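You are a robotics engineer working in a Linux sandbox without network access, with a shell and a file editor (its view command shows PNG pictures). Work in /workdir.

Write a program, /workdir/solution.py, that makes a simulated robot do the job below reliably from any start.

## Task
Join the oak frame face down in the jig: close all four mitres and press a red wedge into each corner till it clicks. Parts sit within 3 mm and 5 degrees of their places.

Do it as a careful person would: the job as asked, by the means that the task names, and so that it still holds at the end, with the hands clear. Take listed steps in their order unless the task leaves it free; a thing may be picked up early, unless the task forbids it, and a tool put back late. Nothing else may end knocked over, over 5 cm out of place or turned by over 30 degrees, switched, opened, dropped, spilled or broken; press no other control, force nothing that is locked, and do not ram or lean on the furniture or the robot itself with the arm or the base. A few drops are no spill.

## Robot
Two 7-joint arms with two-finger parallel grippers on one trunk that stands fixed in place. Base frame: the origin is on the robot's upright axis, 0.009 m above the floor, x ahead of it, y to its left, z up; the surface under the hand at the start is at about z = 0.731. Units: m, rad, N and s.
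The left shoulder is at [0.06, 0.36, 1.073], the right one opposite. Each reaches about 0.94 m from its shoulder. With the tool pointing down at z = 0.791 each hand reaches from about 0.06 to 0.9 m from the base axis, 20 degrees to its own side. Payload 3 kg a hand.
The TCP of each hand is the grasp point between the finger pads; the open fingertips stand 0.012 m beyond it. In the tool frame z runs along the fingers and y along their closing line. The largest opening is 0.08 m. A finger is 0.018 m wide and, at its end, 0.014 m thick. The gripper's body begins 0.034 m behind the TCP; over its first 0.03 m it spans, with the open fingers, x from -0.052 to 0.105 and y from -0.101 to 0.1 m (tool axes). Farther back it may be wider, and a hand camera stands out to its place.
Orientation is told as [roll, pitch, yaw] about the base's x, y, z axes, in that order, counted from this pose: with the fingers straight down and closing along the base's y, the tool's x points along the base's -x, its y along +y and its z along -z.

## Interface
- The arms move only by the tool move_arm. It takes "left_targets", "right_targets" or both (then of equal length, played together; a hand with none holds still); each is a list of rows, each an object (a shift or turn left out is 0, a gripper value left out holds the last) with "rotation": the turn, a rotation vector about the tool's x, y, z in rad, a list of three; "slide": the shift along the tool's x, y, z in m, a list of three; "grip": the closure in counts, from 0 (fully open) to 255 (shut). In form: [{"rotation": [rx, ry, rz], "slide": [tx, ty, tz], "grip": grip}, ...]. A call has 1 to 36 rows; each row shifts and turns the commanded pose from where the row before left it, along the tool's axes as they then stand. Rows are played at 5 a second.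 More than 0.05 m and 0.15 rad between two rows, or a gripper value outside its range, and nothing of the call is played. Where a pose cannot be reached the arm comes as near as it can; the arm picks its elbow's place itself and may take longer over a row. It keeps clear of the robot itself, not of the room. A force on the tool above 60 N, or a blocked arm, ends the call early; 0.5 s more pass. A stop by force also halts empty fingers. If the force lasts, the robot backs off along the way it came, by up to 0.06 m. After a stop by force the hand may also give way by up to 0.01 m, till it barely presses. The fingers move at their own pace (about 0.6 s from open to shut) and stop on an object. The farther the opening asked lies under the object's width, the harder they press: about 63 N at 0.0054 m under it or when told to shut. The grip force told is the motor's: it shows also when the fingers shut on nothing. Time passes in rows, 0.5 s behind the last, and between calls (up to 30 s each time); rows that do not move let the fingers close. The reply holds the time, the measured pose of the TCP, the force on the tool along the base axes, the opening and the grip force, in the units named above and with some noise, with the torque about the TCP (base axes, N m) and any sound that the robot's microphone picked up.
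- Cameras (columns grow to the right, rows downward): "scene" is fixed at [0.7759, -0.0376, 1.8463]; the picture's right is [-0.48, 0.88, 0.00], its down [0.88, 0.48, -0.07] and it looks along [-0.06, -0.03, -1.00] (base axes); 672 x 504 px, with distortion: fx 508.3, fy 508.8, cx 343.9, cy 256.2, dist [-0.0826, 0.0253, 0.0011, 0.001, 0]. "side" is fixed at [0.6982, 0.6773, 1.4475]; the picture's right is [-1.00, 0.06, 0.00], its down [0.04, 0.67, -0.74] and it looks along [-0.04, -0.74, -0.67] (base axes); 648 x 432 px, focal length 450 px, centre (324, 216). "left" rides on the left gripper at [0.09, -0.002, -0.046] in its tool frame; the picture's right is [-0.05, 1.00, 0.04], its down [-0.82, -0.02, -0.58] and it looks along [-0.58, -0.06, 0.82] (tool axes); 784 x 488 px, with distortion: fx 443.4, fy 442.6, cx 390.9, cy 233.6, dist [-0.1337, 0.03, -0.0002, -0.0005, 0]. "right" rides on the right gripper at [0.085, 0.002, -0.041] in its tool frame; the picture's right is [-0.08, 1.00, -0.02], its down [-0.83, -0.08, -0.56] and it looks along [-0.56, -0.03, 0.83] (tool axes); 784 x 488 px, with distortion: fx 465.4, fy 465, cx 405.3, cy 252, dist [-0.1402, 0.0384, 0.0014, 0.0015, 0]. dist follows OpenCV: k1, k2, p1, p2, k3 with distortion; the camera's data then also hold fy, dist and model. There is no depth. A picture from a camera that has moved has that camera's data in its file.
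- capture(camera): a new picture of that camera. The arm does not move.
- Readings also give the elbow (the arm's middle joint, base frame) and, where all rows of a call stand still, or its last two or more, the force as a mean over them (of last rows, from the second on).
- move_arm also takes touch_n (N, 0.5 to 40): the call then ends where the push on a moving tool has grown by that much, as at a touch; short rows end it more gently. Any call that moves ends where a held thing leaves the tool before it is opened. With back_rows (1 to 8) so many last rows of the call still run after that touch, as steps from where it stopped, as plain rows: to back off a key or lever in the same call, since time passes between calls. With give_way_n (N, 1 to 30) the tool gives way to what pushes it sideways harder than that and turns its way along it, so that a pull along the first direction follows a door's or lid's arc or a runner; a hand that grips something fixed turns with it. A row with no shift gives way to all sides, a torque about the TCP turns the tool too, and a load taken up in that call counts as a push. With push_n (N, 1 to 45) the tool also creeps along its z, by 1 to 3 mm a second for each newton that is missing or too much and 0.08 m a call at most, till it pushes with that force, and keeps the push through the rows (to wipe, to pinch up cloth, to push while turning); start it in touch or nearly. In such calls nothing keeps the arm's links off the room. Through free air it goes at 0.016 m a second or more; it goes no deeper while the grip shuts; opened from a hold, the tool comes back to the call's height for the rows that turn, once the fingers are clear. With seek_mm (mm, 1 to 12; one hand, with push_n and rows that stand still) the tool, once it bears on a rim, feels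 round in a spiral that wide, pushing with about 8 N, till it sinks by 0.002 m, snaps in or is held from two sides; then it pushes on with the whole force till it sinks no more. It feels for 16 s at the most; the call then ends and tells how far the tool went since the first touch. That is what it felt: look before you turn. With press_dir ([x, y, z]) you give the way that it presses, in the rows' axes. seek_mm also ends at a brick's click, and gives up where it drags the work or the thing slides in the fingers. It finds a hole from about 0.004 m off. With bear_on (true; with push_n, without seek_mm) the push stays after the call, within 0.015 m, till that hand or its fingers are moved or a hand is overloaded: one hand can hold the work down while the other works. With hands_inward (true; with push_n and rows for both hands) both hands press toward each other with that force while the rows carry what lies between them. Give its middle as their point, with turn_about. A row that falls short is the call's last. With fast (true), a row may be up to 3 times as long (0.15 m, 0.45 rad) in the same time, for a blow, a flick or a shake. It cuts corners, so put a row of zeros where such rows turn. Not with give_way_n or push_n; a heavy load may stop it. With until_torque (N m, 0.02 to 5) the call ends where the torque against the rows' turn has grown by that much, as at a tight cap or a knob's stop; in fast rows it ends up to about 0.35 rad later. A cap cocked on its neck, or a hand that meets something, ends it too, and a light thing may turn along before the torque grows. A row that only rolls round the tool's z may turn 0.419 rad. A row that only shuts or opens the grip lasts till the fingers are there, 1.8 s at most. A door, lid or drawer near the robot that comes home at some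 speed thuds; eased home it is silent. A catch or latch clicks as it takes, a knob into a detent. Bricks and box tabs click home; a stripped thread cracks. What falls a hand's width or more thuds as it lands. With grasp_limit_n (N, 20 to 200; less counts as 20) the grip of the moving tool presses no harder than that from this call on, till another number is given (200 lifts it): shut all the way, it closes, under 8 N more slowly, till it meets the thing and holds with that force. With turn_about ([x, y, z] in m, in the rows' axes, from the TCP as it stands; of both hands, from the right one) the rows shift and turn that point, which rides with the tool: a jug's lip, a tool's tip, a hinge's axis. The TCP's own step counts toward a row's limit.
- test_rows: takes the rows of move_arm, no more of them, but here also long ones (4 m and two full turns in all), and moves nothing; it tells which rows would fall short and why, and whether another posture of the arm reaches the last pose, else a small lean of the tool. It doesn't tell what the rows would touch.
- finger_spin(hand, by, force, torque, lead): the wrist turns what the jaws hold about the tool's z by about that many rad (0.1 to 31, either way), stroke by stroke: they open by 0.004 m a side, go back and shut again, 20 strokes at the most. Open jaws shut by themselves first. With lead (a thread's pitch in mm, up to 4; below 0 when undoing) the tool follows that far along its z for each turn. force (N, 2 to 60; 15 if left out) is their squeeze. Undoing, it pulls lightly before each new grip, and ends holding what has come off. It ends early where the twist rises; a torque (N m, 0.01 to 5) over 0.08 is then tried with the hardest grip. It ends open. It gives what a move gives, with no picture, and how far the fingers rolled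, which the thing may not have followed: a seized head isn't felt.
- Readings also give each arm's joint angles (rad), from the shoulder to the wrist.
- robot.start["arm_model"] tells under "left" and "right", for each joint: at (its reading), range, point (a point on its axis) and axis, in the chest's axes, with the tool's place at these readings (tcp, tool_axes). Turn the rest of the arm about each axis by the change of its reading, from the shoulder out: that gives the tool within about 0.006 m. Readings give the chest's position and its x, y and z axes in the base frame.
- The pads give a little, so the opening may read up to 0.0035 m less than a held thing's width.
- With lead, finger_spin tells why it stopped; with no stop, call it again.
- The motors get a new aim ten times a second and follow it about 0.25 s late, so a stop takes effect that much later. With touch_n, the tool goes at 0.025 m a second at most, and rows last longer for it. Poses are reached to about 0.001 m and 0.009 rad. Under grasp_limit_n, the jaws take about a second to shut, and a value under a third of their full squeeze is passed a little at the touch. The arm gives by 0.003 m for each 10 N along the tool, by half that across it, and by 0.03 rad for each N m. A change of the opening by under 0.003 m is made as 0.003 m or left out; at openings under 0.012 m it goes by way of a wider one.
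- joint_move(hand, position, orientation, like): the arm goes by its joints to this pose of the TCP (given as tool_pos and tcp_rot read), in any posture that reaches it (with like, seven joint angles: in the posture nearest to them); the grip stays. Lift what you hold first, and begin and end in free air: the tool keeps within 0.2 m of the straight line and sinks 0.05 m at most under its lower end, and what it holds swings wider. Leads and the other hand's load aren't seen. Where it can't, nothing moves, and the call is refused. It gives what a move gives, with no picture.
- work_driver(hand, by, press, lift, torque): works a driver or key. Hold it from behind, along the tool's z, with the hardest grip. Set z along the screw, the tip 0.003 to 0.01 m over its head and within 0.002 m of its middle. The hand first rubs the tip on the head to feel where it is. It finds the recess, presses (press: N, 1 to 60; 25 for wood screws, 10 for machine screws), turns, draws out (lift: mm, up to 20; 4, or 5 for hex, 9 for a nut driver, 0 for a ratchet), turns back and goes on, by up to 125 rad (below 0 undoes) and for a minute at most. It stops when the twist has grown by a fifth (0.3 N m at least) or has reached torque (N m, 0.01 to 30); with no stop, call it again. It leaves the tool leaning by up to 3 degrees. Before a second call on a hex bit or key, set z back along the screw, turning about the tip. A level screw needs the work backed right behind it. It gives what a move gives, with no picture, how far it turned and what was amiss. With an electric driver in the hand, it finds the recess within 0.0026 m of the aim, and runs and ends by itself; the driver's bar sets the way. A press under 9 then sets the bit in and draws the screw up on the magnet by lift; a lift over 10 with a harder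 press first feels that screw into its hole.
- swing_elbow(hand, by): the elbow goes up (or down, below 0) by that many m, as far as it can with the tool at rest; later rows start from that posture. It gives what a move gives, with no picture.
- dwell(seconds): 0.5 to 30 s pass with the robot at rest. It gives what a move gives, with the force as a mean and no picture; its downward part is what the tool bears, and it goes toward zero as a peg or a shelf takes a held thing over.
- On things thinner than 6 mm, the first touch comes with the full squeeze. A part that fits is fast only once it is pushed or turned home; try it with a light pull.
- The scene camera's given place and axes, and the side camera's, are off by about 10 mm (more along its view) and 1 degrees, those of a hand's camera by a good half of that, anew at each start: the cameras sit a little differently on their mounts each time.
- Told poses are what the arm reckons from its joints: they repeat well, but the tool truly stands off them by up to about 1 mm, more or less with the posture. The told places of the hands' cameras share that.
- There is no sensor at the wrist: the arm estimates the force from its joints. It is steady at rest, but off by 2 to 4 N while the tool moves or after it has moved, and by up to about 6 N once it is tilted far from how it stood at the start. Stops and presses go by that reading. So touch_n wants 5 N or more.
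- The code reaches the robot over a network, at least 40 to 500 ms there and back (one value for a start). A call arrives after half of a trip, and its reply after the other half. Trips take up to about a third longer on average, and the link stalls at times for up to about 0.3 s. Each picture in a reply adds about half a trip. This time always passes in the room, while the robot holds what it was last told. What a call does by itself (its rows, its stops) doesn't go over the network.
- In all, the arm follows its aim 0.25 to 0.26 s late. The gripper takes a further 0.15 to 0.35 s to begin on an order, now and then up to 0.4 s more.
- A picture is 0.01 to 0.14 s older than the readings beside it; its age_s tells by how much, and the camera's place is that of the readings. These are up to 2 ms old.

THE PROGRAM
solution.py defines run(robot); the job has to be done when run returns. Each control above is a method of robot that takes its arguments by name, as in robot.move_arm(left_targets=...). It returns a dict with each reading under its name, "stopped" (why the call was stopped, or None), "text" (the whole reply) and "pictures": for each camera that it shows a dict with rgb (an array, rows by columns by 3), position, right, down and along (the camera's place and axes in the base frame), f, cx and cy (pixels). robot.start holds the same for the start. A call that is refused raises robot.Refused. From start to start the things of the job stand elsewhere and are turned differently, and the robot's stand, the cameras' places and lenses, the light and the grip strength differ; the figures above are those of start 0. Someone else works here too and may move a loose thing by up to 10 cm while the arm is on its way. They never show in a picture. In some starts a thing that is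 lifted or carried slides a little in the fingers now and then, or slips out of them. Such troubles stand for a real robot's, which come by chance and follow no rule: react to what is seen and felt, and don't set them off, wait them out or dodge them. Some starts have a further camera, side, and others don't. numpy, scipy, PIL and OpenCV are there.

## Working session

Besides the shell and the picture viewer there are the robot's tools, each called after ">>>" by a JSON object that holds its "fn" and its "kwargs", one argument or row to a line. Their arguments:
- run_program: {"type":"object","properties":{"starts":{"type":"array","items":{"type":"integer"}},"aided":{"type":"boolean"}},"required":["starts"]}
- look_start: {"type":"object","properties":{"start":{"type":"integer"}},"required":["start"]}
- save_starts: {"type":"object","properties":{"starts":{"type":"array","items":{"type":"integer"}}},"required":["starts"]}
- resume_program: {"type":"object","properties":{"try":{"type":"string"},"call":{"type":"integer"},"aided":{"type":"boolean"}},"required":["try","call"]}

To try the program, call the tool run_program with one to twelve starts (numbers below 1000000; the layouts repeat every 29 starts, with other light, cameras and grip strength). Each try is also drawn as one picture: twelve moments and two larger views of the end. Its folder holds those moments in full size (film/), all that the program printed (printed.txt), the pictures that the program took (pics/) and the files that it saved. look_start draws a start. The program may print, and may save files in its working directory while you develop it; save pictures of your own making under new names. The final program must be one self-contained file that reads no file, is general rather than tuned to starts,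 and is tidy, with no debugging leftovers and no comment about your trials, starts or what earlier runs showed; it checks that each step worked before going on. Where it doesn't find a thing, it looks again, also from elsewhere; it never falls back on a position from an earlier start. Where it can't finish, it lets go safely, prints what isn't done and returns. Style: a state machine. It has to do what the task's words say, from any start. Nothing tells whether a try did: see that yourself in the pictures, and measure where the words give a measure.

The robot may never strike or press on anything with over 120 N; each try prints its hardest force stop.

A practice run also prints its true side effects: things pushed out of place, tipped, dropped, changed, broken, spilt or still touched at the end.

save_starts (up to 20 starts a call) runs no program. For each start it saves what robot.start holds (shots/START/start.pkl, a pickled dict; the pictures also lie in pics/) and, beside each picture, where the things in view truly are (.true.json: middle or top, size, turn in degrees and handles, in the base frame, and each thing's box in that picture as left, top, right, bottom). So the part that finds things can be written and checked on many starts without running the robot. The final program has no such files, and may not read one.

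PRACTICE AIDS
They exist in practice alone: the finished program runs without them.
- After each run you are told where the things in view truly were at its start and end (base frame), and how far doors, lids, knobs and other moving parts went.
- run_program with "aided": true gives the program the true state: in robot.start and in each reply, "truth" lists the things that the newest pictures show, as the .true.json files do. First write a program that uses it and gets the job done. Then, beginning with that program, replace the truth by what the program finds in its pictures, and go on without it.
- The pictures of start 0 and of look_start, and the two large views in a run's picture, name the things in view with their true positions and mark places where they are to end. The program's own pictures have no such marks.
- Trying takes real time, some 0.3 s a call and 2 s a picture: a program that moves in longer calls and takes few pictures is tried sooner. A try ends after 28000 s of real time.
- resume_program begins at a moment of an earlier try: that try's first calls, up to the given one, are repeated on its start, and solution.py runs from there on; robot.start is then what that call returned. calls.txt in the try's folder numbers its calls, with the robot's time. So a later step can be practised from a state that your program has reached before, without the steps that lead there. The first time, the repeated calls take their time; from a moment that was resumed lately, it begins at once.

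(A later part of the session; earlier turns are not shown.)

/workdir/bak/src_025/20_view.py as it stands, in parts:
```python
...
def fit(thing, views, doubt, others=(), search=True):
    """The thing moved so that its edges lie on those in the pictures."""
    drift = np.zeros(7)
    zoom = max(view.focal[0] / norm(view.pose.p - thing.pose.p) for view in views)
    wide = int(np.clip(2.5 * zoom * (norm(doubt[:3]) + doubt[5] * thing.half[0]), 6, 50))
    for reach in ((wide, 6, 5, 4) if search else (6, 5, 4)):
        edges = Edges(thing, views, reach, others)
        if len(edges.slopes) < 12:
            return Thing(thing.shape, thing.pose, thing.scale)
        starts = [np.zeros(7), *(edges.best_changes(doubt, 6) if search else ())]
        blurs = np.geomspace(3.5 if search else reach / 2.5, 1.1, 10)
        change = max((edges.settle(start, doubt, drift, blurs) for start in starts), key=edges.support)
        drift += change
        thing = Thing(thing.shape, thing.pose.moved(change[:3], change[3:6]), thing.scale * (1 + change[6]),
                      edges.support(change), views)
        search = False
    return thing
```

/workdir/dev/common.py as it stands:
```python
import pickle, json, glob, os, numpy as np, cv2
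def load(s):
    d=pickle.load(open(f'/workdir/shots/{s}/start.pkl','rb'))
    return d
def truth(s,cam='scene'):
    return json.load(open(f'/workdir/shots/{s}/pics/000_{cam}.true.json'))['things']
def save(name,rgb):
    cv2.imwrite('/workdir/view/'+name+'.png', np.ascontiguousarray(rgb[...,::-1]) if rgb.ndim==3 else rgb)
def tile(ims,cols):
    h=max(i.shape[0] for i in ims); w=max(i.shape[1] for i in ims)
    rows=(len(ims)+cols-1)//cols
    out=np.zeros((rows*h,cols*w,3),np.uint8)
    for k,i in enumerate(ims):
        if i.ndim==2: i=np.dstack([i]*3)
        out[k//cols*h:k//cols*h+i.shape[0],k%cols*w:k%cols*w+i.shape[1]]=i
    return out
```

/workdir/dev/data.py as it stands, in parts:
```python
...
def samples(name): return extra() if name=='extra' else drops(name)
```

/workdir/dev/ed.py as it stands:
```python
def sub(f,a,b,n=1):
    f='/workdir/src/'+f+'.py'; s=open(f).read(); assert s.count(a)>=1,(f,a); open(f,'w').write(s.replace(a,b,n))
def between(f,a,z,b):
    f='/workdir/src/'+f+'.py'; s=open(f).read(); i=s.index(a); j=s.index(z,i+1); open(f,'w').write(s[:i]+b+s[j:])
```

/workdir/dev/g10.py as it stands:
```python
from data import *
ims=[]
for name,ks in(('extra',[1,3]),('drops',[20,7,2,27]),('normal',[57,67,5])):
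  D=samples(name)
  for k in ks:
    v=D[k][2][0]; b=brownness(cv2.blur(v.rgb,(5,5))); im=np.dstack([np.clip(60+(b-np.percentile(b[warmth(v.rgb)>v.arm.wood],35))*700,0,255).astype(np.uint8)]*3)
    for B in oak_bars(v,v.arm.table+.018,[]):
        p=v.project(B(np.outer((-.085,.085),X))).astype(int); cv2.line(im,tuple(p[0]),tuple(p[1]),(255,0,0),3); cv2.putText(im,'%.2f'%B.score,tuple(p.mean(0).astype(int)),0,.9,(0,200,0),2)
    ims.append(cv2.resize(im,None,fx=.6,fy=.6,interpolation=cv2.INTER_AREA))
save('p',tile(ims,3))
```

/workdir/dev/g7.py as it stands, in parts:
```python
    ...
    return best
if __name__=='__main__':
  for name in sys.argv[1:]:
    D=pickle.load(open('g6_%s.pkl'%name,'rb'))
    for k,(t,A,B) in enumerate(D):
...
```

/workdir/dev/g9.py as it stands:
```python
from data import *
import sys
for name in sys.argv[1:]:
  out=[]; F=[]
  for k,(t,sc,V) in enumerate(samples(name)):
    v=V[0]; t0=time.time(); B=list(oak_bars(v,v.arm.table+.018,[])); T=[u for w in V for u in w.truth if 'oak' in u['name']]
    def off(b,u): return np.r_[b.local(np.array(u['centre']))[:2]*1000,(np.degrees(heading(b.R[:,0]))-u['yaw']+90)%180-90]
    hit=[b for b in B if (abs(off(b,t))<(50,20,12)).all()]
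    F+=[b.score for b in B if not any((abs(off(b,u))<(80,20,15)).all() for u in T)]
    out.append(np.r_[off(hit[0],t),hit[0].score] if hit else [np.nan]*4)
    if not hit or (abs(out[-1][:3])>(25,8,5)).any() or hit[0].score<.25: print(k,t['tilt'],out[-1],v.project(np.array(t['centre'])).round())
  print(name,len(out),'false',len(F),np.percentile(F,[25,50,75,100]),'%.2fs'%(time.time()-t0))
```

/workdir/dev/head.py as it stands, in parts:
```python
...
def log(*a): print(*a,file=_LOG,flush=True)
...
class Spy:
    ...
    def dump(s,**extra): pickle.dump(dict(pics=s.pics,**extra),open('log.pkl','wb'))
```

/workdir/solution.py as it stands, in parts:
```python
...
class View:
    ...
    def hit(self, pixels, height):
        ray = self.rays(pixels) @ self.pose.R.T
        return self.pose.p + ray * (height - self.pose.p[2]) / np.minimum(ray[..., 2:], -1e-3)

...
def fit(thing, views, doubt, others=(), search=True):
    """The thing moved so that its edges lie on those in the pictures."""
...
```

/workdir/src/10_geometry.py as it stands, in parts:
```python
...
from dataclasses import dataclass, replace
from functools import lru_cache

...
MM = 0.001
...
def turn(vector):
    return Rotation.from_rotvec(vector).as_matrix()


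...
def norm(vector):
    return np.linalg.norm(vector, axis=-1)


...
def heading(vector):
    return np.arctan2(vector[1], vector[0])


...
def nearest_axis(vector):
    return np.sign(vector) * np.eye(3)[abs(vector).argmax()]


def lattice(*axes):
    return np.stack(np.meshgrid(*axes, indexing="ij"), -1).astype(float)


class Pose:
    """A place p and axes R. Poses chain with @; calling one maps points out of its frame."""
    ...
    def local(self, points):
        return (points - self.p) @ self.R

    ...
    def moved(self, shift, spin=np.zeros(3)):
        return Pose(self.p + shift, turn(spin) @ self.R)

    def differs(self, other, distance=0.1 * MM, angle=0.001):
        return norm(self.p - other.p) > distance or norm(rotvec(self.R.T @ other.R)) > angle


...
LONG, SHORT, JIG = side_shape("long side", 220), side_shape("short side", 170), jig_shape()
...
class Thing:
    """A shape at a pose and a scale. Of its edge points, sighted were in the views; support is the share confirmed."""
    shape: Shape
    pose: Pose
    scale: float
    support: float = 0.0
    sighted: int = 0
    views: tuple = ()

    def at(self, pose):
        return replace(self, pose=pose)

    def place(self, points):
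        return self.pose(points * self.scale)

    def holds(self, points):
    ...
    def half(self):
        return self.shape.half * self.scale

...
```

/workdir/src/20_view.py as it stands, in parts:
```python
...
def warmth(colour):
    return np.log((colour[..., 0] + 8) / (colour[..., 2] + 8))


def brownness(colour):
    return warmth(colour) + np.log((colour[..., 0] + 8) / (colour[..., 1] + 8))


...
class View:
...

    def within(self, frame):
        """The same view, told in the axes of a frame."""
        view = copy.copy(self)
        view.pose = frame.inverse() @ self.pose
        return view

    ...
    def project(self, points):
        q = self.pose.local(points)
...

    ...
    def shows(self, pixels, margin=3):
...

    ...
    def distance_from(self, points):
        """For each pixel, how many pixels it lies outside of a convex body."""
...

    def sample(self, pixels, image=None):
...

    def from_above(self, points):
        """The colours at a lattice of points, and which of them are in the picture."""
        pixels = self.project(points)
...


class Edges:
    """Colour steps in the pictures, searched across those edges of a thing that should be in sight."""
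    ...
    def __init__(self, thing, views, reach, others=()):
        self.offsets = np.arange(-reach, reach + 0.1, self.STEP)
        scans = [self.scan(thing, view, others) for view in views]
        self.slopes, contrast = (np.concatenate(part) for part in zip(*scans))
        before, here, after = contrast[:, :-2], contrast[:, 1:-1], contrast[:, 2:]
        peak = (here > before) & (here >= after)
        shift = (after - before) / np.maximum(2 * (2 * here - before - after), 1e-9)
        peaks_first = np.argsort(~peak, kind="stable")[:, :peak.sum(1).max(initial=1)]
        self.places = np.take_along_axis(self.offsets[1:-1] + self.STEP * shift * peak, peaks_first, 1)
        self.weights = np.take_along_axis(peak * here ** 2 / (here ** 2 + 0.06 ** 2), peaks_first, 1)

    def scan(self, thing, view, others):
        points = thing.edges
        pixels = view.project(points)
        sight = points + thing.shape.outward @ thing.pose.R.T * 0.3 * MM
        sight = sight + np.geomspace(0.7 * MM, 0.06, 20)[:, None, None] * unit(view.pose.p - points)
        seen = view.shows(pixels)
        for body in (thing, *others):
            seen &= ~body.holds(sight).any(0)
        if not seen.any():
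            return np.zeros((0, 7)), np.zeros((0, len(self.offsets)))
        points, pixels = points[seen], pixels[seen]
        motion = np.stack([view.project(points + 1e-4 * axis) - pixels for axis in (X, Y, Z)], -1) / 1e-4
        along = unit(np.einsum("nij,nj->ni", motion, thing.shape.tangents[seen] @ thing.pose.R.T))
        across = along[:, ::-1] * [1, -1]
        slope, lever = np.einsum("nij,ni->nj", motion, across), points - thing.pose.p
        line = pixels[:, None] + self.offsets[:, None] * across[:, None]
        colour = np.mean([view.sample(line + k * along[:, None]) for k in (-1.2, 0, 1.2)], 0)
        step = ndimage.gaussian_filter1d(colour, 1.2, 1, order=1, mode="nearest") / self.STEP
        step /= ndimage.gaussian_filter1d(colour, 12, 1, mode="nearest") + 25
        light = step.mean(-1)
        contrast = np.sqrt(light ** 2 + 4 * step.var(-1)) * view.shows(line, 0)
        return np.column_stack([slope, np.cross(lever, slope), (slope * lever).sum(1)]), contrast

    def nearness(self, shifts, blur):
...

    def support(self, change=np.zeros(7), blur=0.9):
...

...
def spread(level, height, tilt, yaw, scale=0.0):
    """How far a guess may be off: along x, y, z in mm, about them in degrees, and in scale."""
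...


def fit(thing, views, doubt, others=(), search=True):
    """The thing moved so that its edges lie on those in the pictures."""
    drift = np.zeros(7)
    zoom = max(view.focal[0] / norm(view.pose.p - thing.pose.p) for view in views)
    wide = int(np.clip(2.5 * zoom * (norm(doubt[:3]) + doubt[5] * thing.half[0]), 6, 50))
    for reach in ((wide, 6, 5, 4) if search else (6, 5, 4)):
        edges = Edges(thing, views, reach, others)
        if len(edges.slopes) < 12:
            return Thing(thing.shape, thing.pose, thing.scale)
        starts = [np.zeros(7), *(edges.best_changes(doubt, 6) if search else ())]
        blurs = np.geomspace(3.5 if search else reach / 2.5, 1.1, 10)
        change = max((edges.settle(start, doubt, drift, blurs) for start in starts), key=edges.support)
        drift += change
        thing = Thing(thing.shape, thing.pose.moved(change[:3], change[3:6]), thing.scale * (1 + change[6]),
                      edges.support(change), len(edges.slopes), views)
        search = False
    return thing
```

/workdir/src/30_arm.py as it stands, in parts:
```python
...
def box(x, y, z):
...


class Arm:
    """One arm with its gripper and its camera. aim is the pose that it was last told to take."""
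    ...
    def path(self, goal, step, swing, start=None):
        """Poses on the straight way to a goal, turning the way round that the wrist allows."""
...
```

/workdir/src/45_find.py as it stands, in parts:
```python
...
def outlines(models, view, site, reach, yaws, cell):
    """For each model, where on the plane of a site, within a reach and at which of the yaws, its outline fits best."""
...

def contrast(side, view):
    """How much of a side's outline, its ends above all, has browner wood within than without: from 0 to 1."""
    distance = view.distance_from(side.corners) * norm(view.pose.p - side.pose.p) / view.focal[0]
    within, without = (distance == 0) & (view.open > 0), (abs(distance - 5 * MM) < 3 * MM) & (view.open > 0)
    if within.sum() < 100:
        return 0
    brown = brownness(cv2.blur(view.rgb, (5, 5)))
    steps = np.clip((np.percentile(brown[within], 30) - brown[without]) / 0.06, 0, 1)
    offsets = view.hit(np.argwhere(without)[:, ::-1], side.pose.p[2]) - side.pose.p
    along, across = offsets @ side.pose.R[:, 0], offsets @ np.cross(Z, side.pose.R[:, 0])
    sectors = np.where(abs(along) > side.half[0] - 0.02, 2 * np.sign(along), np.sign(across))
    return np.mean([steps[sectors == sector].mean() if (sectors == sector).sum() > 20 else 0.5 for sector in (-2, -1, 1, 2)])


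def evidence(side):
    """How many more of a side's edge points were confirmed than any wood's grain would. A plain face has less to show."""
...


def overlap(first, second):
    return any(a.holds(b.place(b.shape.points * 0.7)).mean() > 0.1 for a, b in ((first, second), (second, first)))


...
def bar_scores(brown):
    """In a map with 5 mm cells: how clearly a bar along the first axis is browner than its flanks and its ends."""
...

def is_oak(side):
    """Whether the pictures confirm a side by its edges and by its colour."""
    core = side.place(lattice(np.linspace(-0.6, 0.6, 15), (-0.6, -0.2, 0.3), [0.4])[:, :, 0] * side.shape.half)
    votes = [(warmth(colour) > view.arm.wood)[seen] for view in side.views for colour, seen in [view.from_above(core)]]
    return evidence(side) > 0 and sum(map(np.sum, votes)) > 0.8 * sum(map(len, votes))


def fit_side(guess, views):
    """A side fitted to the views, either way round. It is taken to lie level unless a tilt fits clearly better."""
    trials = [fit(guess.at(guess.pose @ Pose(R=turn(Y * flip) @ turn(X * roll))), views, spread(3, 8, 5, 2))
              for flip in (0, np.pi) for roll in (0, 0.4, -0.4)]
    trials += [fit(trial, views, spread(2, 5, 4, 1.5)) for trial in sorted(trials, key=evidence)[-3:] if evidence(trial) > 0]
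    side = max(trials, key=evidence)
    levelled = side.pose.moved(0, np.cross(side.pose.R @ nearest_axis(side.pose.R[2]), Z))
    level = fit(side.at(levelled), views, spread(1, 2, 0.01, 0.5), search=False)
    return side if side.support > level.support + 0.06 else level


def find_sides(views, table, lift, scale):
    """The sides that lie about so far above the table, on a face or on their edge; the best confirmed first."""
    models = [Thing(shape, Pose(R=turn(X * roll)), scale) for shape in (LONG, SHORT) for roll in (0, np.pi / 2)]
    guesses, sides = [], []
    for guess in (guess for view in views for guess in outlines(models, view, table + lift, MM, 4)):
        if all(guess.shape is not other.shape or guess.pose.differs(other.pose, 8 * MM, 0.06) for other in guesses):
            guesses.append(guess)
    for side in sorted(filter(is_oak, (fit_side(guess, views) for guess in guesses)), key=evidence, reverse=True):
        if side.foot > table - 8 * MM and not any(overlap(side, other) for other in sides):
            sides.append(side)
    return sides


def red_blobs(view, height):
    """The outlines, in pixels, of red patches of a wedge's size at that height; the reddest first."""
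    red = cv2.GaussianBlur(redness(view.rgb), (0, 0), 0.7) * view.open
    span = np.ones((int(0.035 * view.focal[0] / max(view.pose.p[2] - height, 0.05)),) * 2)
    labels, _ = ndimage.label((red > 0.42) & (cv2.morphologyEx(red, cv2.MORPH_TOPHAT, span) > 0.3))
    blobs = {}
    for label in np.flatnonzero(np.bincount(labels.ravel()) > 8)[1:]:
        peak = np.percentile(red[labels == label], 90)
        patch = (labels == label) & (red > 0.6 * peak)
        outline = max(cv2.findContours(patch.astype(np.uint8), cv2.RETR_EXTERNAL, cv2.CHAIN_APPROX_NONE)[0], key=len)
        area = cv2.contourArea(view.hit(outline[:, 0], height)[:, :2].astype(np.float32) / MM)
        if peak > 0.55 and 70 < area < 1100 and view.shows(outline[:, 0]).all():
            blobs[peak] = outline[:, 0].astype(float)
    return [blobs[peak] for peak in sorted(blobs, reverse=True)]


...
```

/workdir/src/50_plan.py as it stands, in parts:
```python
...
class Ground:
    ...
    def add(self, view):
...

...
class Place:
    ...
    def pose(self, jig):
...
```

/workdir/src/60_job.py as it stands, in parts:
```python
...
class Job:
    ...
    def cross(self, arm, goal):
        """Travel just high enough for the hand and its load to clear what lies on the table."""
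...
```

View /workdir/view/p.png

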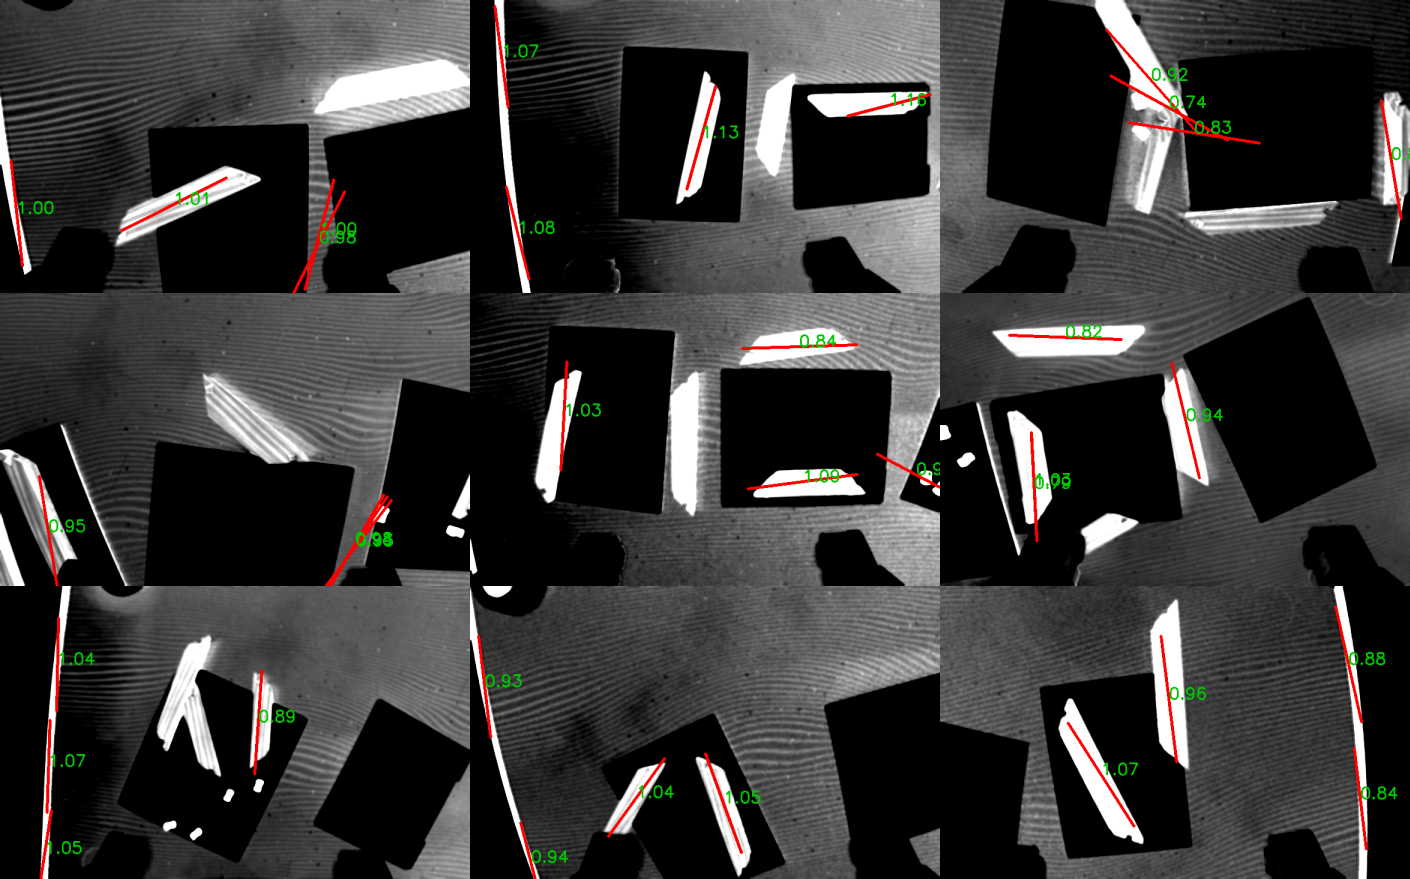

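```bash
cd /workdir/dev && export OMP_NUM_THREADS=1 OPENBLAS_NUM_THREADS=1; python - <<'EOF'
from ed import *
between('45_find','def bar_scores(','def is_oak(','''def oak_map(view):
    """How much browner than the table each pixel is, from 0 to 1. The table's own hue is fitted across the picture."""
    colour = cv2.blur(view.rgb, (5, 5))
    brown, wooden = brownness(colour), warmth(colour) > view.arm.wood
    x, y = np.indices(brown.shape) / len(brown)
    terms, sparse = np.stack([x ** 0, x, y, x * x, x * y, y * y], -1), np.s_[::6, ::6]
    table = np.full(brown.shape, view.arm.brown)
    for _ in range(6):
        weights = wooden[sparse] / (1 + ((brown - table)[sparse] / 0.04) ** 2)
        weighted = (terms[sparse] * weights[..., None]).reshape(-1, 6)
        excess = (weights * (brown[sparse] - view.arm.brown)).ravel()
        table = view.arm.brown + terms @ np.linalg.solve(weighted.T @ weighted + np.eye(6), weighted.T @ excess)
    return np.tanh(np.maximum(brown - table, 0) / 0.15).astype(np.float32) * view.open


def oak_bars(view, height, known):
    """Poses along the oak-coloured bars in a view, apart from known things; the clearest first."""
    oak = oak_map(view)
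    offsets = lattice(*[np.arange(-0.45, 0.45, 5 * MM)] * 2, [0])[:, :, 0]
    frames = [Pose(view.hit(view.centre, height), turn(Z * yaw)) for yaw in np.radians(np.arange(0, 180, 4))]
    pixels = np.array([view.project(frame(offsets)) for frame in frames], np.float32)
    seen, bodies = view.shows(pixels), [thing.corners for thing in known]
    along = np.exp(-np.linspace(-1.25, 1.25, 45) ** 4)
    across = np.array([-1, -1, -1, -1, 0, 1, 3, 4, 4, 4, 3, 1, 0, -1, -1, -1, -1]) / 20
    for _ in range(5):
        for body in bodies:
            oak[view.distance_from(body) < 3] = 0
        scores = np.array([cv2.sepFilter2D(view.sample(grid, oak) * mask, -1, across, along / along.sum())
                           for grid, mask in zip(pixels, seen)])
        if scores.max() < 0.18:
            return
        k, i, j = np.unravel_index(scores.argmax(), scores.shape)
        bar = frames[k] @ Pose(offsets[i, j])
        bar.score = scores.max()  # DEV
        bodies = [bar(box((-0.1, 0.1), (-0.018, 0.018), [0]))]
        yield bar


''')
EOF
cat >> data.py <<'EOF'
_BR=pickle.load(open('/workdir/dev/browns.pkl','rb')) if os.path.exists('/workdir/dev/browns.pkl') else {}
Arm.brown=property(lambda a:_BR[round(float(a.wood),7)],lambda a,v:None)
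EOF
cat > g11.py <<'EOF'
from data import *
B={}
for run in sorted(glob.glob('/workdir/runs/0*/log.pkl')):
    if run<'/workdir/runs/014': continue
    d=pickle.load(open(run,'rb'))
    for h in('left','right'):
        if len(d.get(h,()))<4 or d[h][3] is None: continue
        c=np.array([cv2.blur(np.float32(p['pic']['rgb']),(5,5))[::4,::4] for p in d['pics'][:24] if p['cam']==h][:8])
        if len(c): B[round(float(d[h][3]),7)]=np.median(brownness(c)[warmth(c)>d[h][3]])
    del d
pickle.dump(B,open('browns.pkl','wb'))
EOF
python g11.py; sed -i 's/b=brownness.*astype(np.uint8)\]\*3)/im=np.dstack([(oak_map(v)*255).astype(np.uint8)]*3)/' g10.py;  sed -i 's/score<.25/score<.4/' g9.py; python g9.py extra drops normal; python g10.py
```

```text
4 180 [14.3  -6.   -6.5   0.69] [182. 349.]
extra 5 false 11 [0.29 0.33 0.63 0.87] 0.40s
7 9 [ 5.45 12.8   3.    0.63] [411. 226.]
20 92 [nan, nan, nan, nan] [355. 284.]
drops 31 false 45 [0.26 0.3  0.47 0.66] 0.40s
18 0 [-42.96   7.29   9.     0.66] [526. 471.]
29 0 [-35.41   3.42   5.     0.76] [504. 454.]
48 0 [-15.86   5.13   6.     0.81] [493. 453.]
67 0 [37.74  3.33 -6.    0.62] [260. 373.]
normal 72 false 120 [0.21 0.3  0.59 0.71] 0.44s
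```

View /workdir/view/p.png

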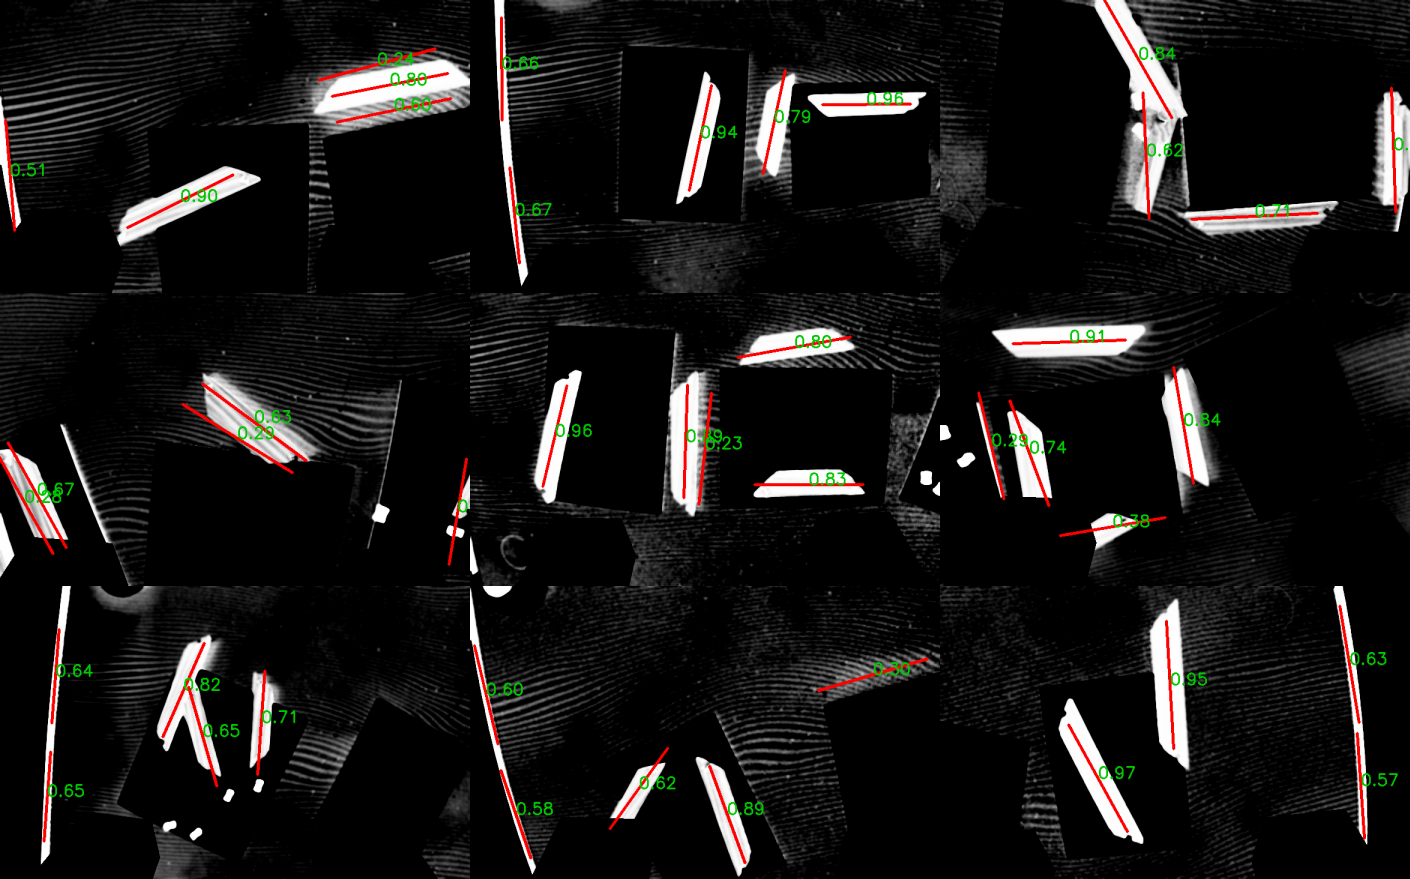

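```bash
cd /workdir/dev && export OMP_NUM_THREADS=1 OPENBLAS_NUM_THREADS=1; python - <<'EOF'
from ed import *
sub('20_view','self.slopes, contrast = (np','self.index, self.slopes, contrast = (np')
sub('20_view','return np.zeros((0, 7)), np','return np.zeros(0, int), np.zeros((0, 7)), np')
sub('20_view','return np.column_stack([slope,','return np.flatnonzero(seen), np.column_stack([slope,')
EOF
cat > g6.py <<'EOF'
# dump all candidates with features
from data import *
import sys
from multiprocessing import Pool
def feats(s,vs,table):
    E=Edges(s,vs,4); near=E.nearness(np.zeros(len(E.slopes)),.9).max(1)
    return dict(name=s.shape.name,p=s.pose.p,R=s.pose.R,sup=s.support,n=s.sighted,ev=evidence(s),idx=E.index.astype(np.int16),near=near.astype(np.float32),oak=is_oak(replace(s,support=1)),c=[contrast(s,v) for v in vs],shown=np.mean([v.shows(v.project(s.edges)) for v in vs]),foot=s.foot-table)
def cands(vs,bar,sc):
    table=vs[0].arm.table
    models = [Thing(shape, Pose(R=turn(X * roll)), sc) for shape in (LONG, SHORT) for roll in (0, np.pi / 2)]
    G=[]; S=[]; yaws=np.radians(np.add.outer((0,180),np.arange(-16,17,2)).ravel())
    site=Pose([*bar.p[:2],table+np.clip(bar.p[2]-.014-table,0,.025)],turn(Z*heading(bar.R[:,0])))
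    for v in vs:
        for g in outlines(models,v,site,(.045,.018),yaws,MM):
            if all(g.shape is not o.shape or g.pose.differs(o.pose, 8 * MM, 0.06) for o in G):
                G.append(g)
                trials = [fit(g.at(g.pose @ Pose(R=turn(Y * flip) @ turn(X * roll))), vs, spread(3, 8, 5, 2)) for flip in (0, np.pi) for roll in (0, 0.4, -0.4)]
                trials = [fit(t, vs, spread(2, 5, 4, 1.5)) for t in trials if t.support>.27]+trials
                trials += [fit(s.at(s.pose.moved(0, np.cross(s.pose.R @ nearest_axis(s.pose.R[2]), Z))), vs, spread(1, 2, 0.01, 0.5), search=False) for s in trials if s.support>.36]
                S+=trials
    K=[]
    for s in sorted(S,key=lambda s:-s.support):
        if s.support>.25 and all(s.shape is not o.shape or s.pose.differs(o.pose,1.5*MM,.03) for o in K): K.append(s)
    return [feats(s,vs,table) for s in K]
def one(k):
    t,sc,V=D[k]; T=[u for v in V for u in v.truth if 'oak' in u['name']]+[t]; out=[]
    for b in oak_bars(V[0],V[0].arm.table+.018,[]):
        on=lambda u:(abs(np.r_[b.local(np.array(u['centre']))[:2]*1000,(np.degrees(heading(b.R[:,0]))-u['yaw']+90)%180-90])<(60,22,20)).all()
        if on(t): out+=[dict(k=k,t=t,T=T,bar=b.score,views=1,c=cands(V[:1],b,sc)),dict(k=k,t=t,T=T,bar=b.score,views=2,c=cands(V[1:],b,sc))]
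        elif not any(map(on,T)) and k%2==0: out+=[dict(k=k,t=None,T=T,bar=b.score,views=1,c=cands(V[:1],b,sc))]
    return out
if __name__=='__main__':
    cv2.setNumThreads(1); D=samples(sys.argv[1])
    with Pool(2) as P: pickle.dump(sum(P.map(one,range(len(D)),1),[]),open('g6_%s.pkl'%sys.argv[1],'wb'))
EOF
time python g6.py extra; time python g6.py drops; time python g6.py normal
```

```text
Still running in the background as job /tmp/bash_jobs.1000/3ddbc09c7686 (pid 8456).
real	0m31.301s
user	0m51.907s
sys	0m0.500s

real	2m59.343s
user	5m43.508s
sys	0m0.999s
```

```bash
cd /workdir/dev && export OMP_NUM_THREADS=1 OPENBLAS_NUM_THREADS=1; cat > g7.py <<'EOF'
from lib import *
import sys
def label(c,t):
    if not t: return 'ghost'
    e=c['p']-t['centre']; tilt=np.degrees(np.arccos(np.clip(c['R'][2,2],-1,1))); dy=(np.degrees(heading(c['R'][:,0]))-t['yaw']+180)%360-180
    if c['name'][0]!=t['name'][0]: return 'wrong'
    if norm(e)<.0045 and abs(tilt-t['tilt'])<6 and abs(dy)<3: return 'true'
    if norm(e)<.010 and abs(tilt-t['tilt'])<12 and abs(dy)<3: return 'near'
    return 'wrong'
D=[]
for name in('extra','drops','normal'):
    for d in pickle.load(open('g6_%s.pkl'%name,'rb')):
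        d['name']=name[0]+str(d['k']); D.append(d)
        d['c']=[c for c in d['c'] if c['foot']>-.008 and c['oak']]
        for c in d['c']:
            c['l']=label(c,d['t']); sh=LONG if c['name'][0]=='l' else SHORT
            if c['l']=='wrong' and any(label(c,u)!='wrong' for u in d['T']): c['l']='near'
            c['long']=abs(sh.tangents[c['idx'],0])>.9
            L=c['long']; c['f']=np.array([c['near'][L].sum(),L.sum(),c['near'][~L].sum(),(~L).sum(),100*np.sum(c['c']),10*d['views']*(c['R'][2,2]<-.5)])
def report(w,show=12):
    for nv in (2,1):
        M=[];G=[]
        for d in D:
            if d['views']!=nv: continue
            s={l:max([c['f']@w for c in d['c'] if c['l']==l],default=-99) for l in('true','near','wrong','ghost')}
            if d['t']: M.append((round(s['true']-s['wrong']),d['name'],d['t']['tilt'],round(max(s.values()))))
            else: G.append(round(s['ghost']))
        print(nv,'margins',sorted(M)[:show]); print('  lowest best',sorted(m[3] for m in M)[:12],'ghosts',sorted(G)[-8:],len(G))
if __name__=='__main__':
    for l in('true','wrong','ghost'):
      for up in (0,1):
        F=np.array([max(C,key=lambda c:c['sup'])['f'] for d in D for C in [[c for c in d['c'] if c['l']==l and (c['f'][5]>0)==up]] if C]); print(l,up,len(F),np.percentile(F[:,0]/F[:,1],[5,50,95]),np.percentile(F[:,2]/F[:,3].clip(1),[5,50,95]),np.median(F[:,[1,3]],0))
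    print('old'); report(np.array([1,-.35,1,-.35,0,-1.1]))
    from scipy.optimize import minimize
    from scipy.special import logsumexp
    S=[(np.array([c['f'] for c in d['c'] if c['l']=='true']),np.array([c['f'] for c in d['c'] if c['l']=='wrong'])) for d in D]; S=[s for s in S if len(s[0]) and len(s[1])]
    W=lambda x:np.array([x[0],x[1],2-x[0],*x[2:]])
    r=minimize(lambda x:sum(np.logaddexp(0,(logsumexp(b@W(x)/3)*3-(a@W(x)).max()+10)/8) for a,b in S)+3*x[3]**2,[1,-.35,-.35,0,0]); print(W(r.x),r.fun); report(W(r.x))
EOF
python g7.py
```

```text
true 0 191 [0.5  0.73 0.85] [0.66 0.79 0.88] [108. 142.]
true 1 19 [0.47 0.66 0.91] [0.5  0.67 0.85] [137. 111.]
wrong 0 218 [0.41 0.64 0.84] [0.32 0.49 0.71] [113.5 145. ]
wrong 1 217 [0.45 0.72 0.88] [0.35 0.69 0.81] [88. 99.]
ghost 0 54 [0.15 0.47 0.78] [0.14 0.38 0.8 ] [81. 87.]
ghost 1 57 [0.24 0.7  0.94] [0.17 0.58 0.86] [79. 70.]
old
2 margins [(-187, 'd26', 0, 112), (-164, 'd19', 90, 65), (-105, 'e4', 180, 6), (-3, 'e3', 180, 42), (3, 'd28', 0, 58), (14, 'd23', 180, 62), (14, 'e1', 180, 44), (14, 'e2', 180, 10), (17, 'n8', 0, 92), (18, 'n49', 0, 94), (19, 'n9', 0, 90), (20, 'd24', 180, 54)]
  lowest best [6, 10, 37, 42, 44, 54, 58, 58, 60, 62, 64, 65] ghosts [] 0
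1 margins [(-156, 'n53', 0, 85), (-149, 'd25', 16, 79), (-149, 'n67', 0, 50), (-142, 'd17', 170, 43), (-96, 'e4', 180, -3), (-19, 'n33', 0, 69), (-17, 'n57', 0, 72), (-7, 'n18', 0, 74), (-5, 'd6', 90, 70), (-4, 'n29', 0, 60), (-3, 'e0', 180, 18), (0, 'n1', 0, 95)]
  lowest best [-3, 18, 27, 28, 43, 49, 50, 51, 53, 53, 56, 56] ghosts [48, 48, 49, 53, 67, 72, 74, 84] 82
[ 0.34 -0.1   1.66 -1.08  0.37 -2.19] 32.18244360762048
2 margins [(-154, 'd26', 0, 101), (-76, 'e4', 180, -23), (-65, 'd19', 90, -34), (24, 'd23', 180, 54), (25, 'e2', 180, 10), (26, 'e3', 180, 26), (28, 'e1', 180, 32), (31, 'd24', 180, 33), (32, 'd6', 90, 80), (38, 'e0', 180, 30), (39, 'd20', 92, 72), (39, 'd28', 0, 69)]
  lowest best [-34, -23, 10, 26, 30, 32, 33, 46, 54, 66, 67, 69] ghosts [] 0
1 margins [(-142, 'd25', 16, 79), (-141, 'n67', 0, 42), (-129, 'n53', 0, 76), (-126, 'd17', 170, 27), (-102, 'e4', 180, 3), (-3, 'n18', 0, 66), (-2, 'd30', 180, 46), (-1, 'e0', 180, 18), (-1, 'n29', 0, 59), (1, 'd6', 90, 45), (4, 'e2', 180, 17), (5, 'd23', 180, 48)]
  lowest best [3, 4, 17, 18, 27, 31, 34, 42, 42, 45, 45, 45] ghosts [33, 34, 44, 48, 57, 59, 68, 78] 82
```

```bash
cd /workdir/dev && export OMP_NUM_THREADS=1 OPENBLAS_NUM_THREADS=1; python - <<'EOF'
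from g7 import *
w=np.array([.4,-.12,1.6,-1.0,.4,-2.0])
report(w)
def show(c): print('    ',c['l'],c['name'][:5],(c['p']*1000).round(),Rotation.from_matrix(c['R']).as_euler('xyz',degrees=True).round(),c['f'].round(),round(c['f']@w),round(c['shown'],2),round(c['foot']*1000))
for d in D:
    if not d['c']: continue
    b=max(d['c'],key=lambda c:c['f']@w)
    if (d['t'] and ((d['name'] in('d26','d19','e4','e2') and d['views']==2) or b['f']@w<30)) or (not d['t'] and b['f']@w>20):
        print(d['name'],d['views'],round(d['bar'],2),d['t'] and (d['t']['centre'],d['t']['yaw'],d['t']['tilt']),end=''); show(b)
EOF
```

```text
2 margins [(-175, 'd26', 0, 119), (-96, 'e4', 180, -3), (-86, 'd19', 90, -13), (24, 'd23', 180, 73), (25, 'e1', 180, 50), (25, 'e2', 180, 27), (25, 'e3', 180, 45), (32, 'd24', 180, 53), (33, 'd6', 90, 102), (37, 'd20', 92, 91), (37, 'e0', 180, 48), (38, 'd28', 0, 84)]
  lowest best [-13, -3, 27, 45, 48, 50, 53, 66, 73, 84, 84, 84] ghosts [] 0
1 margins [(-150, 'd25', 16, 87), (-148, 'n67', 0, 49), (-138, 'n53', 0, 85), (-134, 'd17', 170, 35), (-106, 'e4', 180, 7), (-3, 'n18', 0, 74), (-2, 'd30', 180, 55), (-2, 'e0', 180, 27), (-1, 'n29', 0, 66), (0, 'd6', 90, 56), (4, 'e2', 180, 27), (4, 'n34', 0, 77)]
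  lowest best [7, 15, 27, 27, 35, 44, 45, 49, 51, 53, 54, 55] ghosts [39, 44, 53, 53, 65, 69, 76, 85] 82
e0 1 0.88 ([0.824, -0.006, 0.76], 103.0, 180)     wrong long  [826.  -5. 763.] [166.   1. 104.] [ 34.  84.  53.  81. 100.  10.] 27 1.0 -3
e1 1 0.8 ([0.824, -0.006, 0.76], 103.0, 180)     true long  [825.  -6. 759.] [180.   1. 104.] [ 56.  84.  40.  82. 100.  10.] 15 0.96 -3
e2 1 0.88 ([0.824, -0.006, 0.76], 103.0, 180)     true long  [825.  -7. 762.] [-177.   -4.  103.] [44. 84. 53. 82. 92. 10.] 27 1.0 -5
e2 2 0.88 ([0.824, -0.006, 0.76], 103.0, 180)     true long  [824.  -7. 758.] [-177.   -0.  103.] [ 75. 172.  55. 111. 200.  20.] 27 1.0 -4
e4 1 0.87 None     ghost short [ 765. -406.  764.] [  3.   0. 163.] [ 64.  79.  54.  66. 100.   0.] 76 0.92 9
e4 1 0.69 ([0.753, 0.043, 0.753], 166.5, 180)     wrong long  [747.  44. 753.] [-19.   1. -28.] [19. 70. 14. 41. 68.  0.] 7 0.66 -7
e4 2 0.69 ([0.753, 0.043, 0.753], 166.5, 180)     wrong long  [729.  49. 752.] [-175.    1.  165.] [ 85. 176.  52. 136. 192.  20.] -3 1.0 -5
d16 1 0.54 None     ghost short [715. 153. 776.] [ -5. -12.  45.] [23. 52. 25. 43. 60.  0.] 24 0.54 9
d19 2 0.7 ([0.695, -0.014, 0.754], -170.0, 90)     wrong short [694.  -3. 760.] [105.   4.   3.] [ 89. 146. 121. 268. 108.   0.] -13 1.0 -3
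d22 1 0.2 None     ghost short [757.  58. 753.] [-180.    0.  -18.] [ 70.  91. 103. 132. 100.  10.] 69 1.0 -2
d24 1 0.53 None     ghost short [ 616. -593.  741.] [   2.    3. -177.] [29. 38. 33. 41. 88.  0.] 53 0.52 -8
d24 1 0.26 None     ghost long  [ 793. -256.  744.] [-176.    1. -112.] [ 76.  88.  39.  58. 100.  10.] 44 1.0 -2
d26 2 0.82 ([0.644, -0.138, 0.757], 165.0, 0)     near short [ 642. -139.  762.] [  1.  -1. 164.] [ 91. 124. 132. 193. 200.   0.] 119 1.0 16
d26 1 0.25 None     ghost long  [ 506. -146.  757.] [-17.  -7. -76.] [ 63.  79.  66.  75. 100.   0.] 85 0.88 -1
d28 1 0.66 None     ghost long  [620. 545. 752.] [-136.    0. -179.] [64. 88. 52. 76. 47. 10.] 22 1.0 -5
d28 1 0.64 None     ghost long  [818. 547. 754.] [-136.    2.  180.] [64. 88. 52. 78. 55. 10.] 22 1.0 -5
d30 1 0.46 None     ghost long  [ 671. -327.  744.] [-180.   -0.   13.] [74. 84. 64. 73. 60. 10.] 53 1.0 2
n4 1 0.5 None     ghost short [579. 339. 765.] [  -1.   -0. -179.] [22. 33. 66. 80. 88.  0.] 65 0.51 5
n10 1 0.22 None     ghost short [637. 504. 781.] [130.  -3.  -4.] [35. 36. 41. 49. 62. 10.] 31 0.32 11
n18 1 0.67 None     ghost long  [700. 545. 761.] [-134.    0. -174.] [64. 88. 50. 77. 56. 10.] 21 1.0 -4
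n18 1 0.56 None     ghost short [896. 566. 760.] [-134.   -1. -173.] [58. 79. 49. 67. 67. 10.] 33 0.96 -6
n18 1 0.44 None     ghost short [622. 534. 763.] [-134.   -2. -172.] [57. 78. 49. 70. 59. 10.] 26 0.95 -4
n32 1 0.6 None     ghost short [787. 497. 758.] [-45.   1.  -2.] [37. 80. 52. 79. 48.  0.] 29 1.0 -7
n34 1 0.66 None     ghost short [564. 419. 744.] [-133.   -2.  176.] [56. 77. 48. 70. 62. 10.] 24 0.95 -5
n34 1 0.63 None     ghost long  [772. 395. 745.] [-47.  -0.  -6.] [41. 89. 53. 78. 64.  0.] 39 1.0 -7
n58 1 0.49 None     ghost long  [ 760. -675.  777.] [52. -1.  2.] [63. 97. 49. 93. 57.  0.] 21 0.76 11
n66 1 0.6 None     ghost short [793. 625. 743.] [-42.  -1.   4.] [38. 80. 56. 80. 49.  0.] 35 1.0 -7
n66 1 0.58 None     ghost short [653. 611. 743.] [-42.  -1.   4.] [38. 80. 56. 80. 47.  0.] 35 1.0 -7
n70 1 0.54 None     ghost long  [707. 547. 756.] [-135.   -0. -178.] [63. 88. 47. 68. 51. 10.] 22 0.97 -5
n70 1 0.49 None     ghost long  [960. 553. 757.] [-135.   -0. -178.] [63. 88. 45. 65. 55. 10.] 23 0.95 -4
```

```bash
cd /workdir/dev && export OMP_NUM_THREADS=1 OPENBLAS_NUM_THREADS=1; python - <<'EOF'
from ed import *
sub('10_geometry','from functools import lru_cache','from functools import cached_property, lru_cache')
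sub('10_geometry','''Of its edge points, sighted were in the views; support is the share confirmed."""''','''support is the share of its edges that the views confirm."""''')
sub('10_geometry','    sighted: int = 0\n','')
sub('20_view','edges.support(change), len(edges.slopes), views)','edges.support(change), views)')
sub('20_view','''    def within(self, frame):''','''    @cached_property
    def brown(self):
        return brownness(cv2.blur(self.rgb, (5, 5)))

    def within(self, frame):''')
between('45_find','def contrast(side','def overlap(','')
between('45_find','def oak_map(','def oak_bars(','''def oak_map(view):
    """How much browner than the table each pixel is, from 0 to 1. The table's hue is fitted across the picture."""
    colour, excess = cv2.blur(view.rgb, (5, 5)), view.brown - view.arm.brown
    wooden = (warmth(colour) > view.arm.wood) & (colour[..., 0] > 0.3 * np.percentile(colour[..., 0], 80))
    x, y = np.indices(excess.shape) / len(excess)
    terms, sparse, hue = np.stack([x ** 0, x, y, x * x, x * y, y * y], -1), np.s_[::6, ::6], np.zeros(6)
    for _ in range(6):
        weights = wooden[sparse] / (1 + ((excess[sparse] - terms[sparse] @ hue) / 0.04) ** 2)
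        weighted = (terms[sparse] * weights[..., None]).reshape(-1, 6)
        hue = np.linalg.solve(weighted.T @ weighted + np.eye(6), weighted.T @ (weights * excess[sparse]).ravel())
    return np.tanh(np.maximum(excess - terms @ hue, 0) / 0.15).astype(np.float32) * wooden * view.open


''')
between('45_find','def is_oak(side','def red_blobs(','''def is_oak(side):
    """Whether the pictures confirm a side by its edges and by its colour."""
    core = side.place(lattice(np.linspace(-0.6, 0.6, 15), (-0.6, -0.2, 0.3), [0.4])[:, :, 0] * side.shape.half)
    votes = [(warmth(colour) > view.arm.wood)[seen] for view in side.views for colour, seen in [view.from_above(core)]]
    return side.support > 0.35 and sum(map(np.sum, votes)) > 0.8 * sum(map(len, votes))


def contrast(side, view):
    """How much of a side's outline has browner wood within than without. Each end counts as much as a flank."""
    distance = view.distance_from(side.corners) * norm(view.pose.p - side.pose.p) / view.focal[0]
    within, without = (distance == 0) & (view.open > 0), (abs(distance - 5 * MM) < 3 * MM) & (view.open > 0)
    if within.sum() < 100:
        return 0
    steps = np.clip((np.percentile(view.brown[within], 30) - view.brown[without]) / 0.06, 0, 1)
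    offsets = view.hit(np.argwhere(without)[:, ::-1], side.pose.p[2]) - side.pose.p
    along, across = offsets @ side.pose.R[:, 0], offsets @ np.cross(Z, side.pose.R[:, 0])
    sectors = np.where(abs(along) > side.half[0] - 0.02, 2 * np.sign(along), np.sign(across))
    return np.mean([steps[sectors == k].mean() if (sectors == k).sum() > 20 else 0.5 for k in (-2, -1, 1, 2)])


def evidence(side):
    """How well the pictures speak for a side lying just so; above 0 it is plausible.
    Edges along the side count little, since the grain mimics them. A plain face fits anywhere more easily."""
    edges = Edges(side, side.views, 4)
    found = edges.nearness(np.zeros(len(edges.index)), 0.9).max(1)
    gains = np.where(abs(side.shape.tangents[edges.index, 0]) > 0.9, 0.4 * found - 0.12, 1.6 * found - 1)
    return gains.sum() + sum(50 * contrast(side, view) - 20 * (side.pose.R[2, 2] < -0.5) - 10 for view in side.views)


def find_side(views, bar, table, scale):
    """The side that lies about along a bar, on a face, on its edge or leaning; or None."""
    models = [Thing(shape, Pose(R=turn(X * roll)), scale) for shape in (LONG, SHORT) for roll in (0, np.pi / 2)]
    site = Pose([*bar.p[:2], np.clip(bar.p[2] - 0.014, table, table + 0.025)], turn(Z * heading(bar.R[:, 0])))
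    yaws, guesses = np.radians(np.add.outer((0, 180), np.arange(-16, 17, 2)).ravel()), []
    for guess in (guess for view in views for guess in outlines(models, view, site, (0.045, 0.018), yaws, MM)):
        if all(guess.shape is not other.shape or guess.pose.differs(other.pose, 5 * MM, 0.05) for other in guesses):
            guesses.append(guess)
    trials = [fit(guess.at(guess.pose @ Pose(R=turn(Y * flip) @ turn(X * roll))), views, spread(3, 8, 5, 2))
              for guess in guesses for flip in (0, np.pi) for roll in (0, 0.4, -0.4)]
    trials = sorted((trial for trial in trials if trial.support > 0.27), key=evidence)[-8:]
    trials += [fit(trial, views, spread(2, 5, 4, 1.5)) for trial in trials]
    side = max((trial for trial in trials if trial.foot > table - 8 * MM and is_oak(trial)), key=evidence, default=None)
    if side is None or evidence(side) < 0:
        return None
    levelled = side.pose.moved(0, np.cross(side.pose.R @ nearest_axis(side.pose.R[2]), Z))
    level = fit(side.at(levelled), views, spread(1, 2, 0.01, 0.5), search=False)
    return side if side.support > level.support + 0.06 else level


''')
sub('45_find','if scores.max() < 0.18:','if scores.max() < 0.22:')
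EOF
cat > g12.py <<'EOF'
from data import *
import sys
from multiprocessing import Pool
def rep(f,t):
    if not f: return 'none **'
    e=(f.pose.p-t['centre'])*1000
    tilt=np.degrees(np.arccos(np.clip(f.pose.R[2,2],-1,1))); dy=(np.degrees(heading(f.pose.R[:,0]))-t['yaw']+180)%360-180
    return '%s %4.1f %4.1f y%4.1f t%3.0f s%.2f e%3d %s'%(f.shape.name[0]==t['name'][0] and ' ' or 'X**',norm(e[:2]),e[2],dy,tilt,f.support,evidence(f),'' if norm(e)<4 and abs(tilt-t['tilt'])<5 and abs(dy)<3 and evidence(f)>30*len(f.views) else '**')
def one(k):
    t,sc,V=D[k]; T=[u for v in V for u in v.truth if 'oak' in u['name']]+[t]; table=V[0].arm.table; out=[]; done=False
    for b in oak_bars(V[0],table+.018,[]):
        on=lambda u:(abs(np.r_[b.local(np.array(u['centre']))[:2]*1000,(np.degrees(heading(b.R[:,0]))-u['yaw']+90)%180-90])<(60,22,20)).all()
        if on(t) and not done:
            t0=time.time(); a=find_side(V[:1],b,table,sc); t1=time.time(); c=find_side(V[1:],a.pose if a else b,table,sc); done=True
            if '**' in rep(c,t) or not a or k==0: out.append(rep(a,t)+' | '+rep(c,t)+' %.1f %.1f'%(t1-t0,time.time()-t1))
        elif not any(map(on,T)):
            a=find_side(V[:1],b,table,sc)
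            if a and all(norm(a.pose.p-u['centre'])>.03 for u in T): out.append('G%.2f e%d v%.1f'%(b.score,evidence(a),V[0].shows(V[0].project(a.edges)).mean()))
    if not done: out.append('NOBAR')
    return out and ' '.join(['%d t%d:'%(k,t['tilt'])]+out)
if __name__=='__main__':
    cv2.setNumThreads(1)
    for name in sys.argv[1:]:
        D=samples(name); print(name)
        with Pool(2) as P:
            for l in P.imap(one,range(len(D))):
                if l: print(l,flush=True)
EOF
time python g12.py extra drops normal
```

```text
extra
0 t180:    0.5  1.3 y 0.6 t180 s0.49 e 25 ** |    0.4  0.1 y 0.4 t180 s0.52 e 43 ** 1.6 5.4
1 t180:    0.6  0.3 y 0.5 t180 s0.55 e 13 ** |    0.5  0.2 y 0.4 t180 s0.53 e 44 ** 1.6 6.3
2 t180: X** 26.1 -1.7 y 0.1 t175 s0.58 e 26 ** |    1.3 -2.0 y 0.4 t180 s0.42 e  8 ** 1.6 5.6
3 t180:    0.6 -0.2 y-0.6 t180 s0.68 e 42  |    0.3 -0.2 y-0.3 t180 s0.54 e 44 ** 1.4 4.5
4 t180: G0.86 e71 v0.9 none ** | none ** 1.2 4.3
drops
0 t0:    0.7  0.3 y 0.4 t  0 s0.62 e 60  |    0.5 -0.1 y 0.4 t  0 s0.66 e133  1.5 4.6
7 t9: G0.28 e3 v0.4
16 t0: G0.41 e23 v0.5
19 t90:    0.9  0.8 y-0.5 t 90 s0.68 e 79  | none ** 1.8 4.7
24 t180:    3.1  2.2 y-0.1 t180 s0.73 e 37  |    1.9  3.2 y-0.3 t180 s0.58 e 46 ** 1.6 4.4
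25 t16: G0.28 e27 v0.9
26 t0:    0.7  2.5 y 0.0 t  0 s0.84 e 99  |    1.7  4.4 y-0.7 t  0 s0.65 e107 ** 1.7 5.0
27 t178: G0.37 e2 v0.5
29 t90: G0.53 e12 v0.6
normal
0 t0:    0.7  0.9 y 0.4 t  0 s0.79 e 80  |    0.5  0.4 y 0.3 t  0 s0.74 e152  1.5 5.2
17 t0: G0.30 e17 v0.5 G0.23 e-4 v0.6
18 t0: G0.30 e17 v0.5 G0.23 e-4 v0.6
58 t0: G0.49 e17 v0.8
59 t0: G0.49 e17 v0.8
real	7m13.518s
user	13m58.293s
sys	0m2.268s
```

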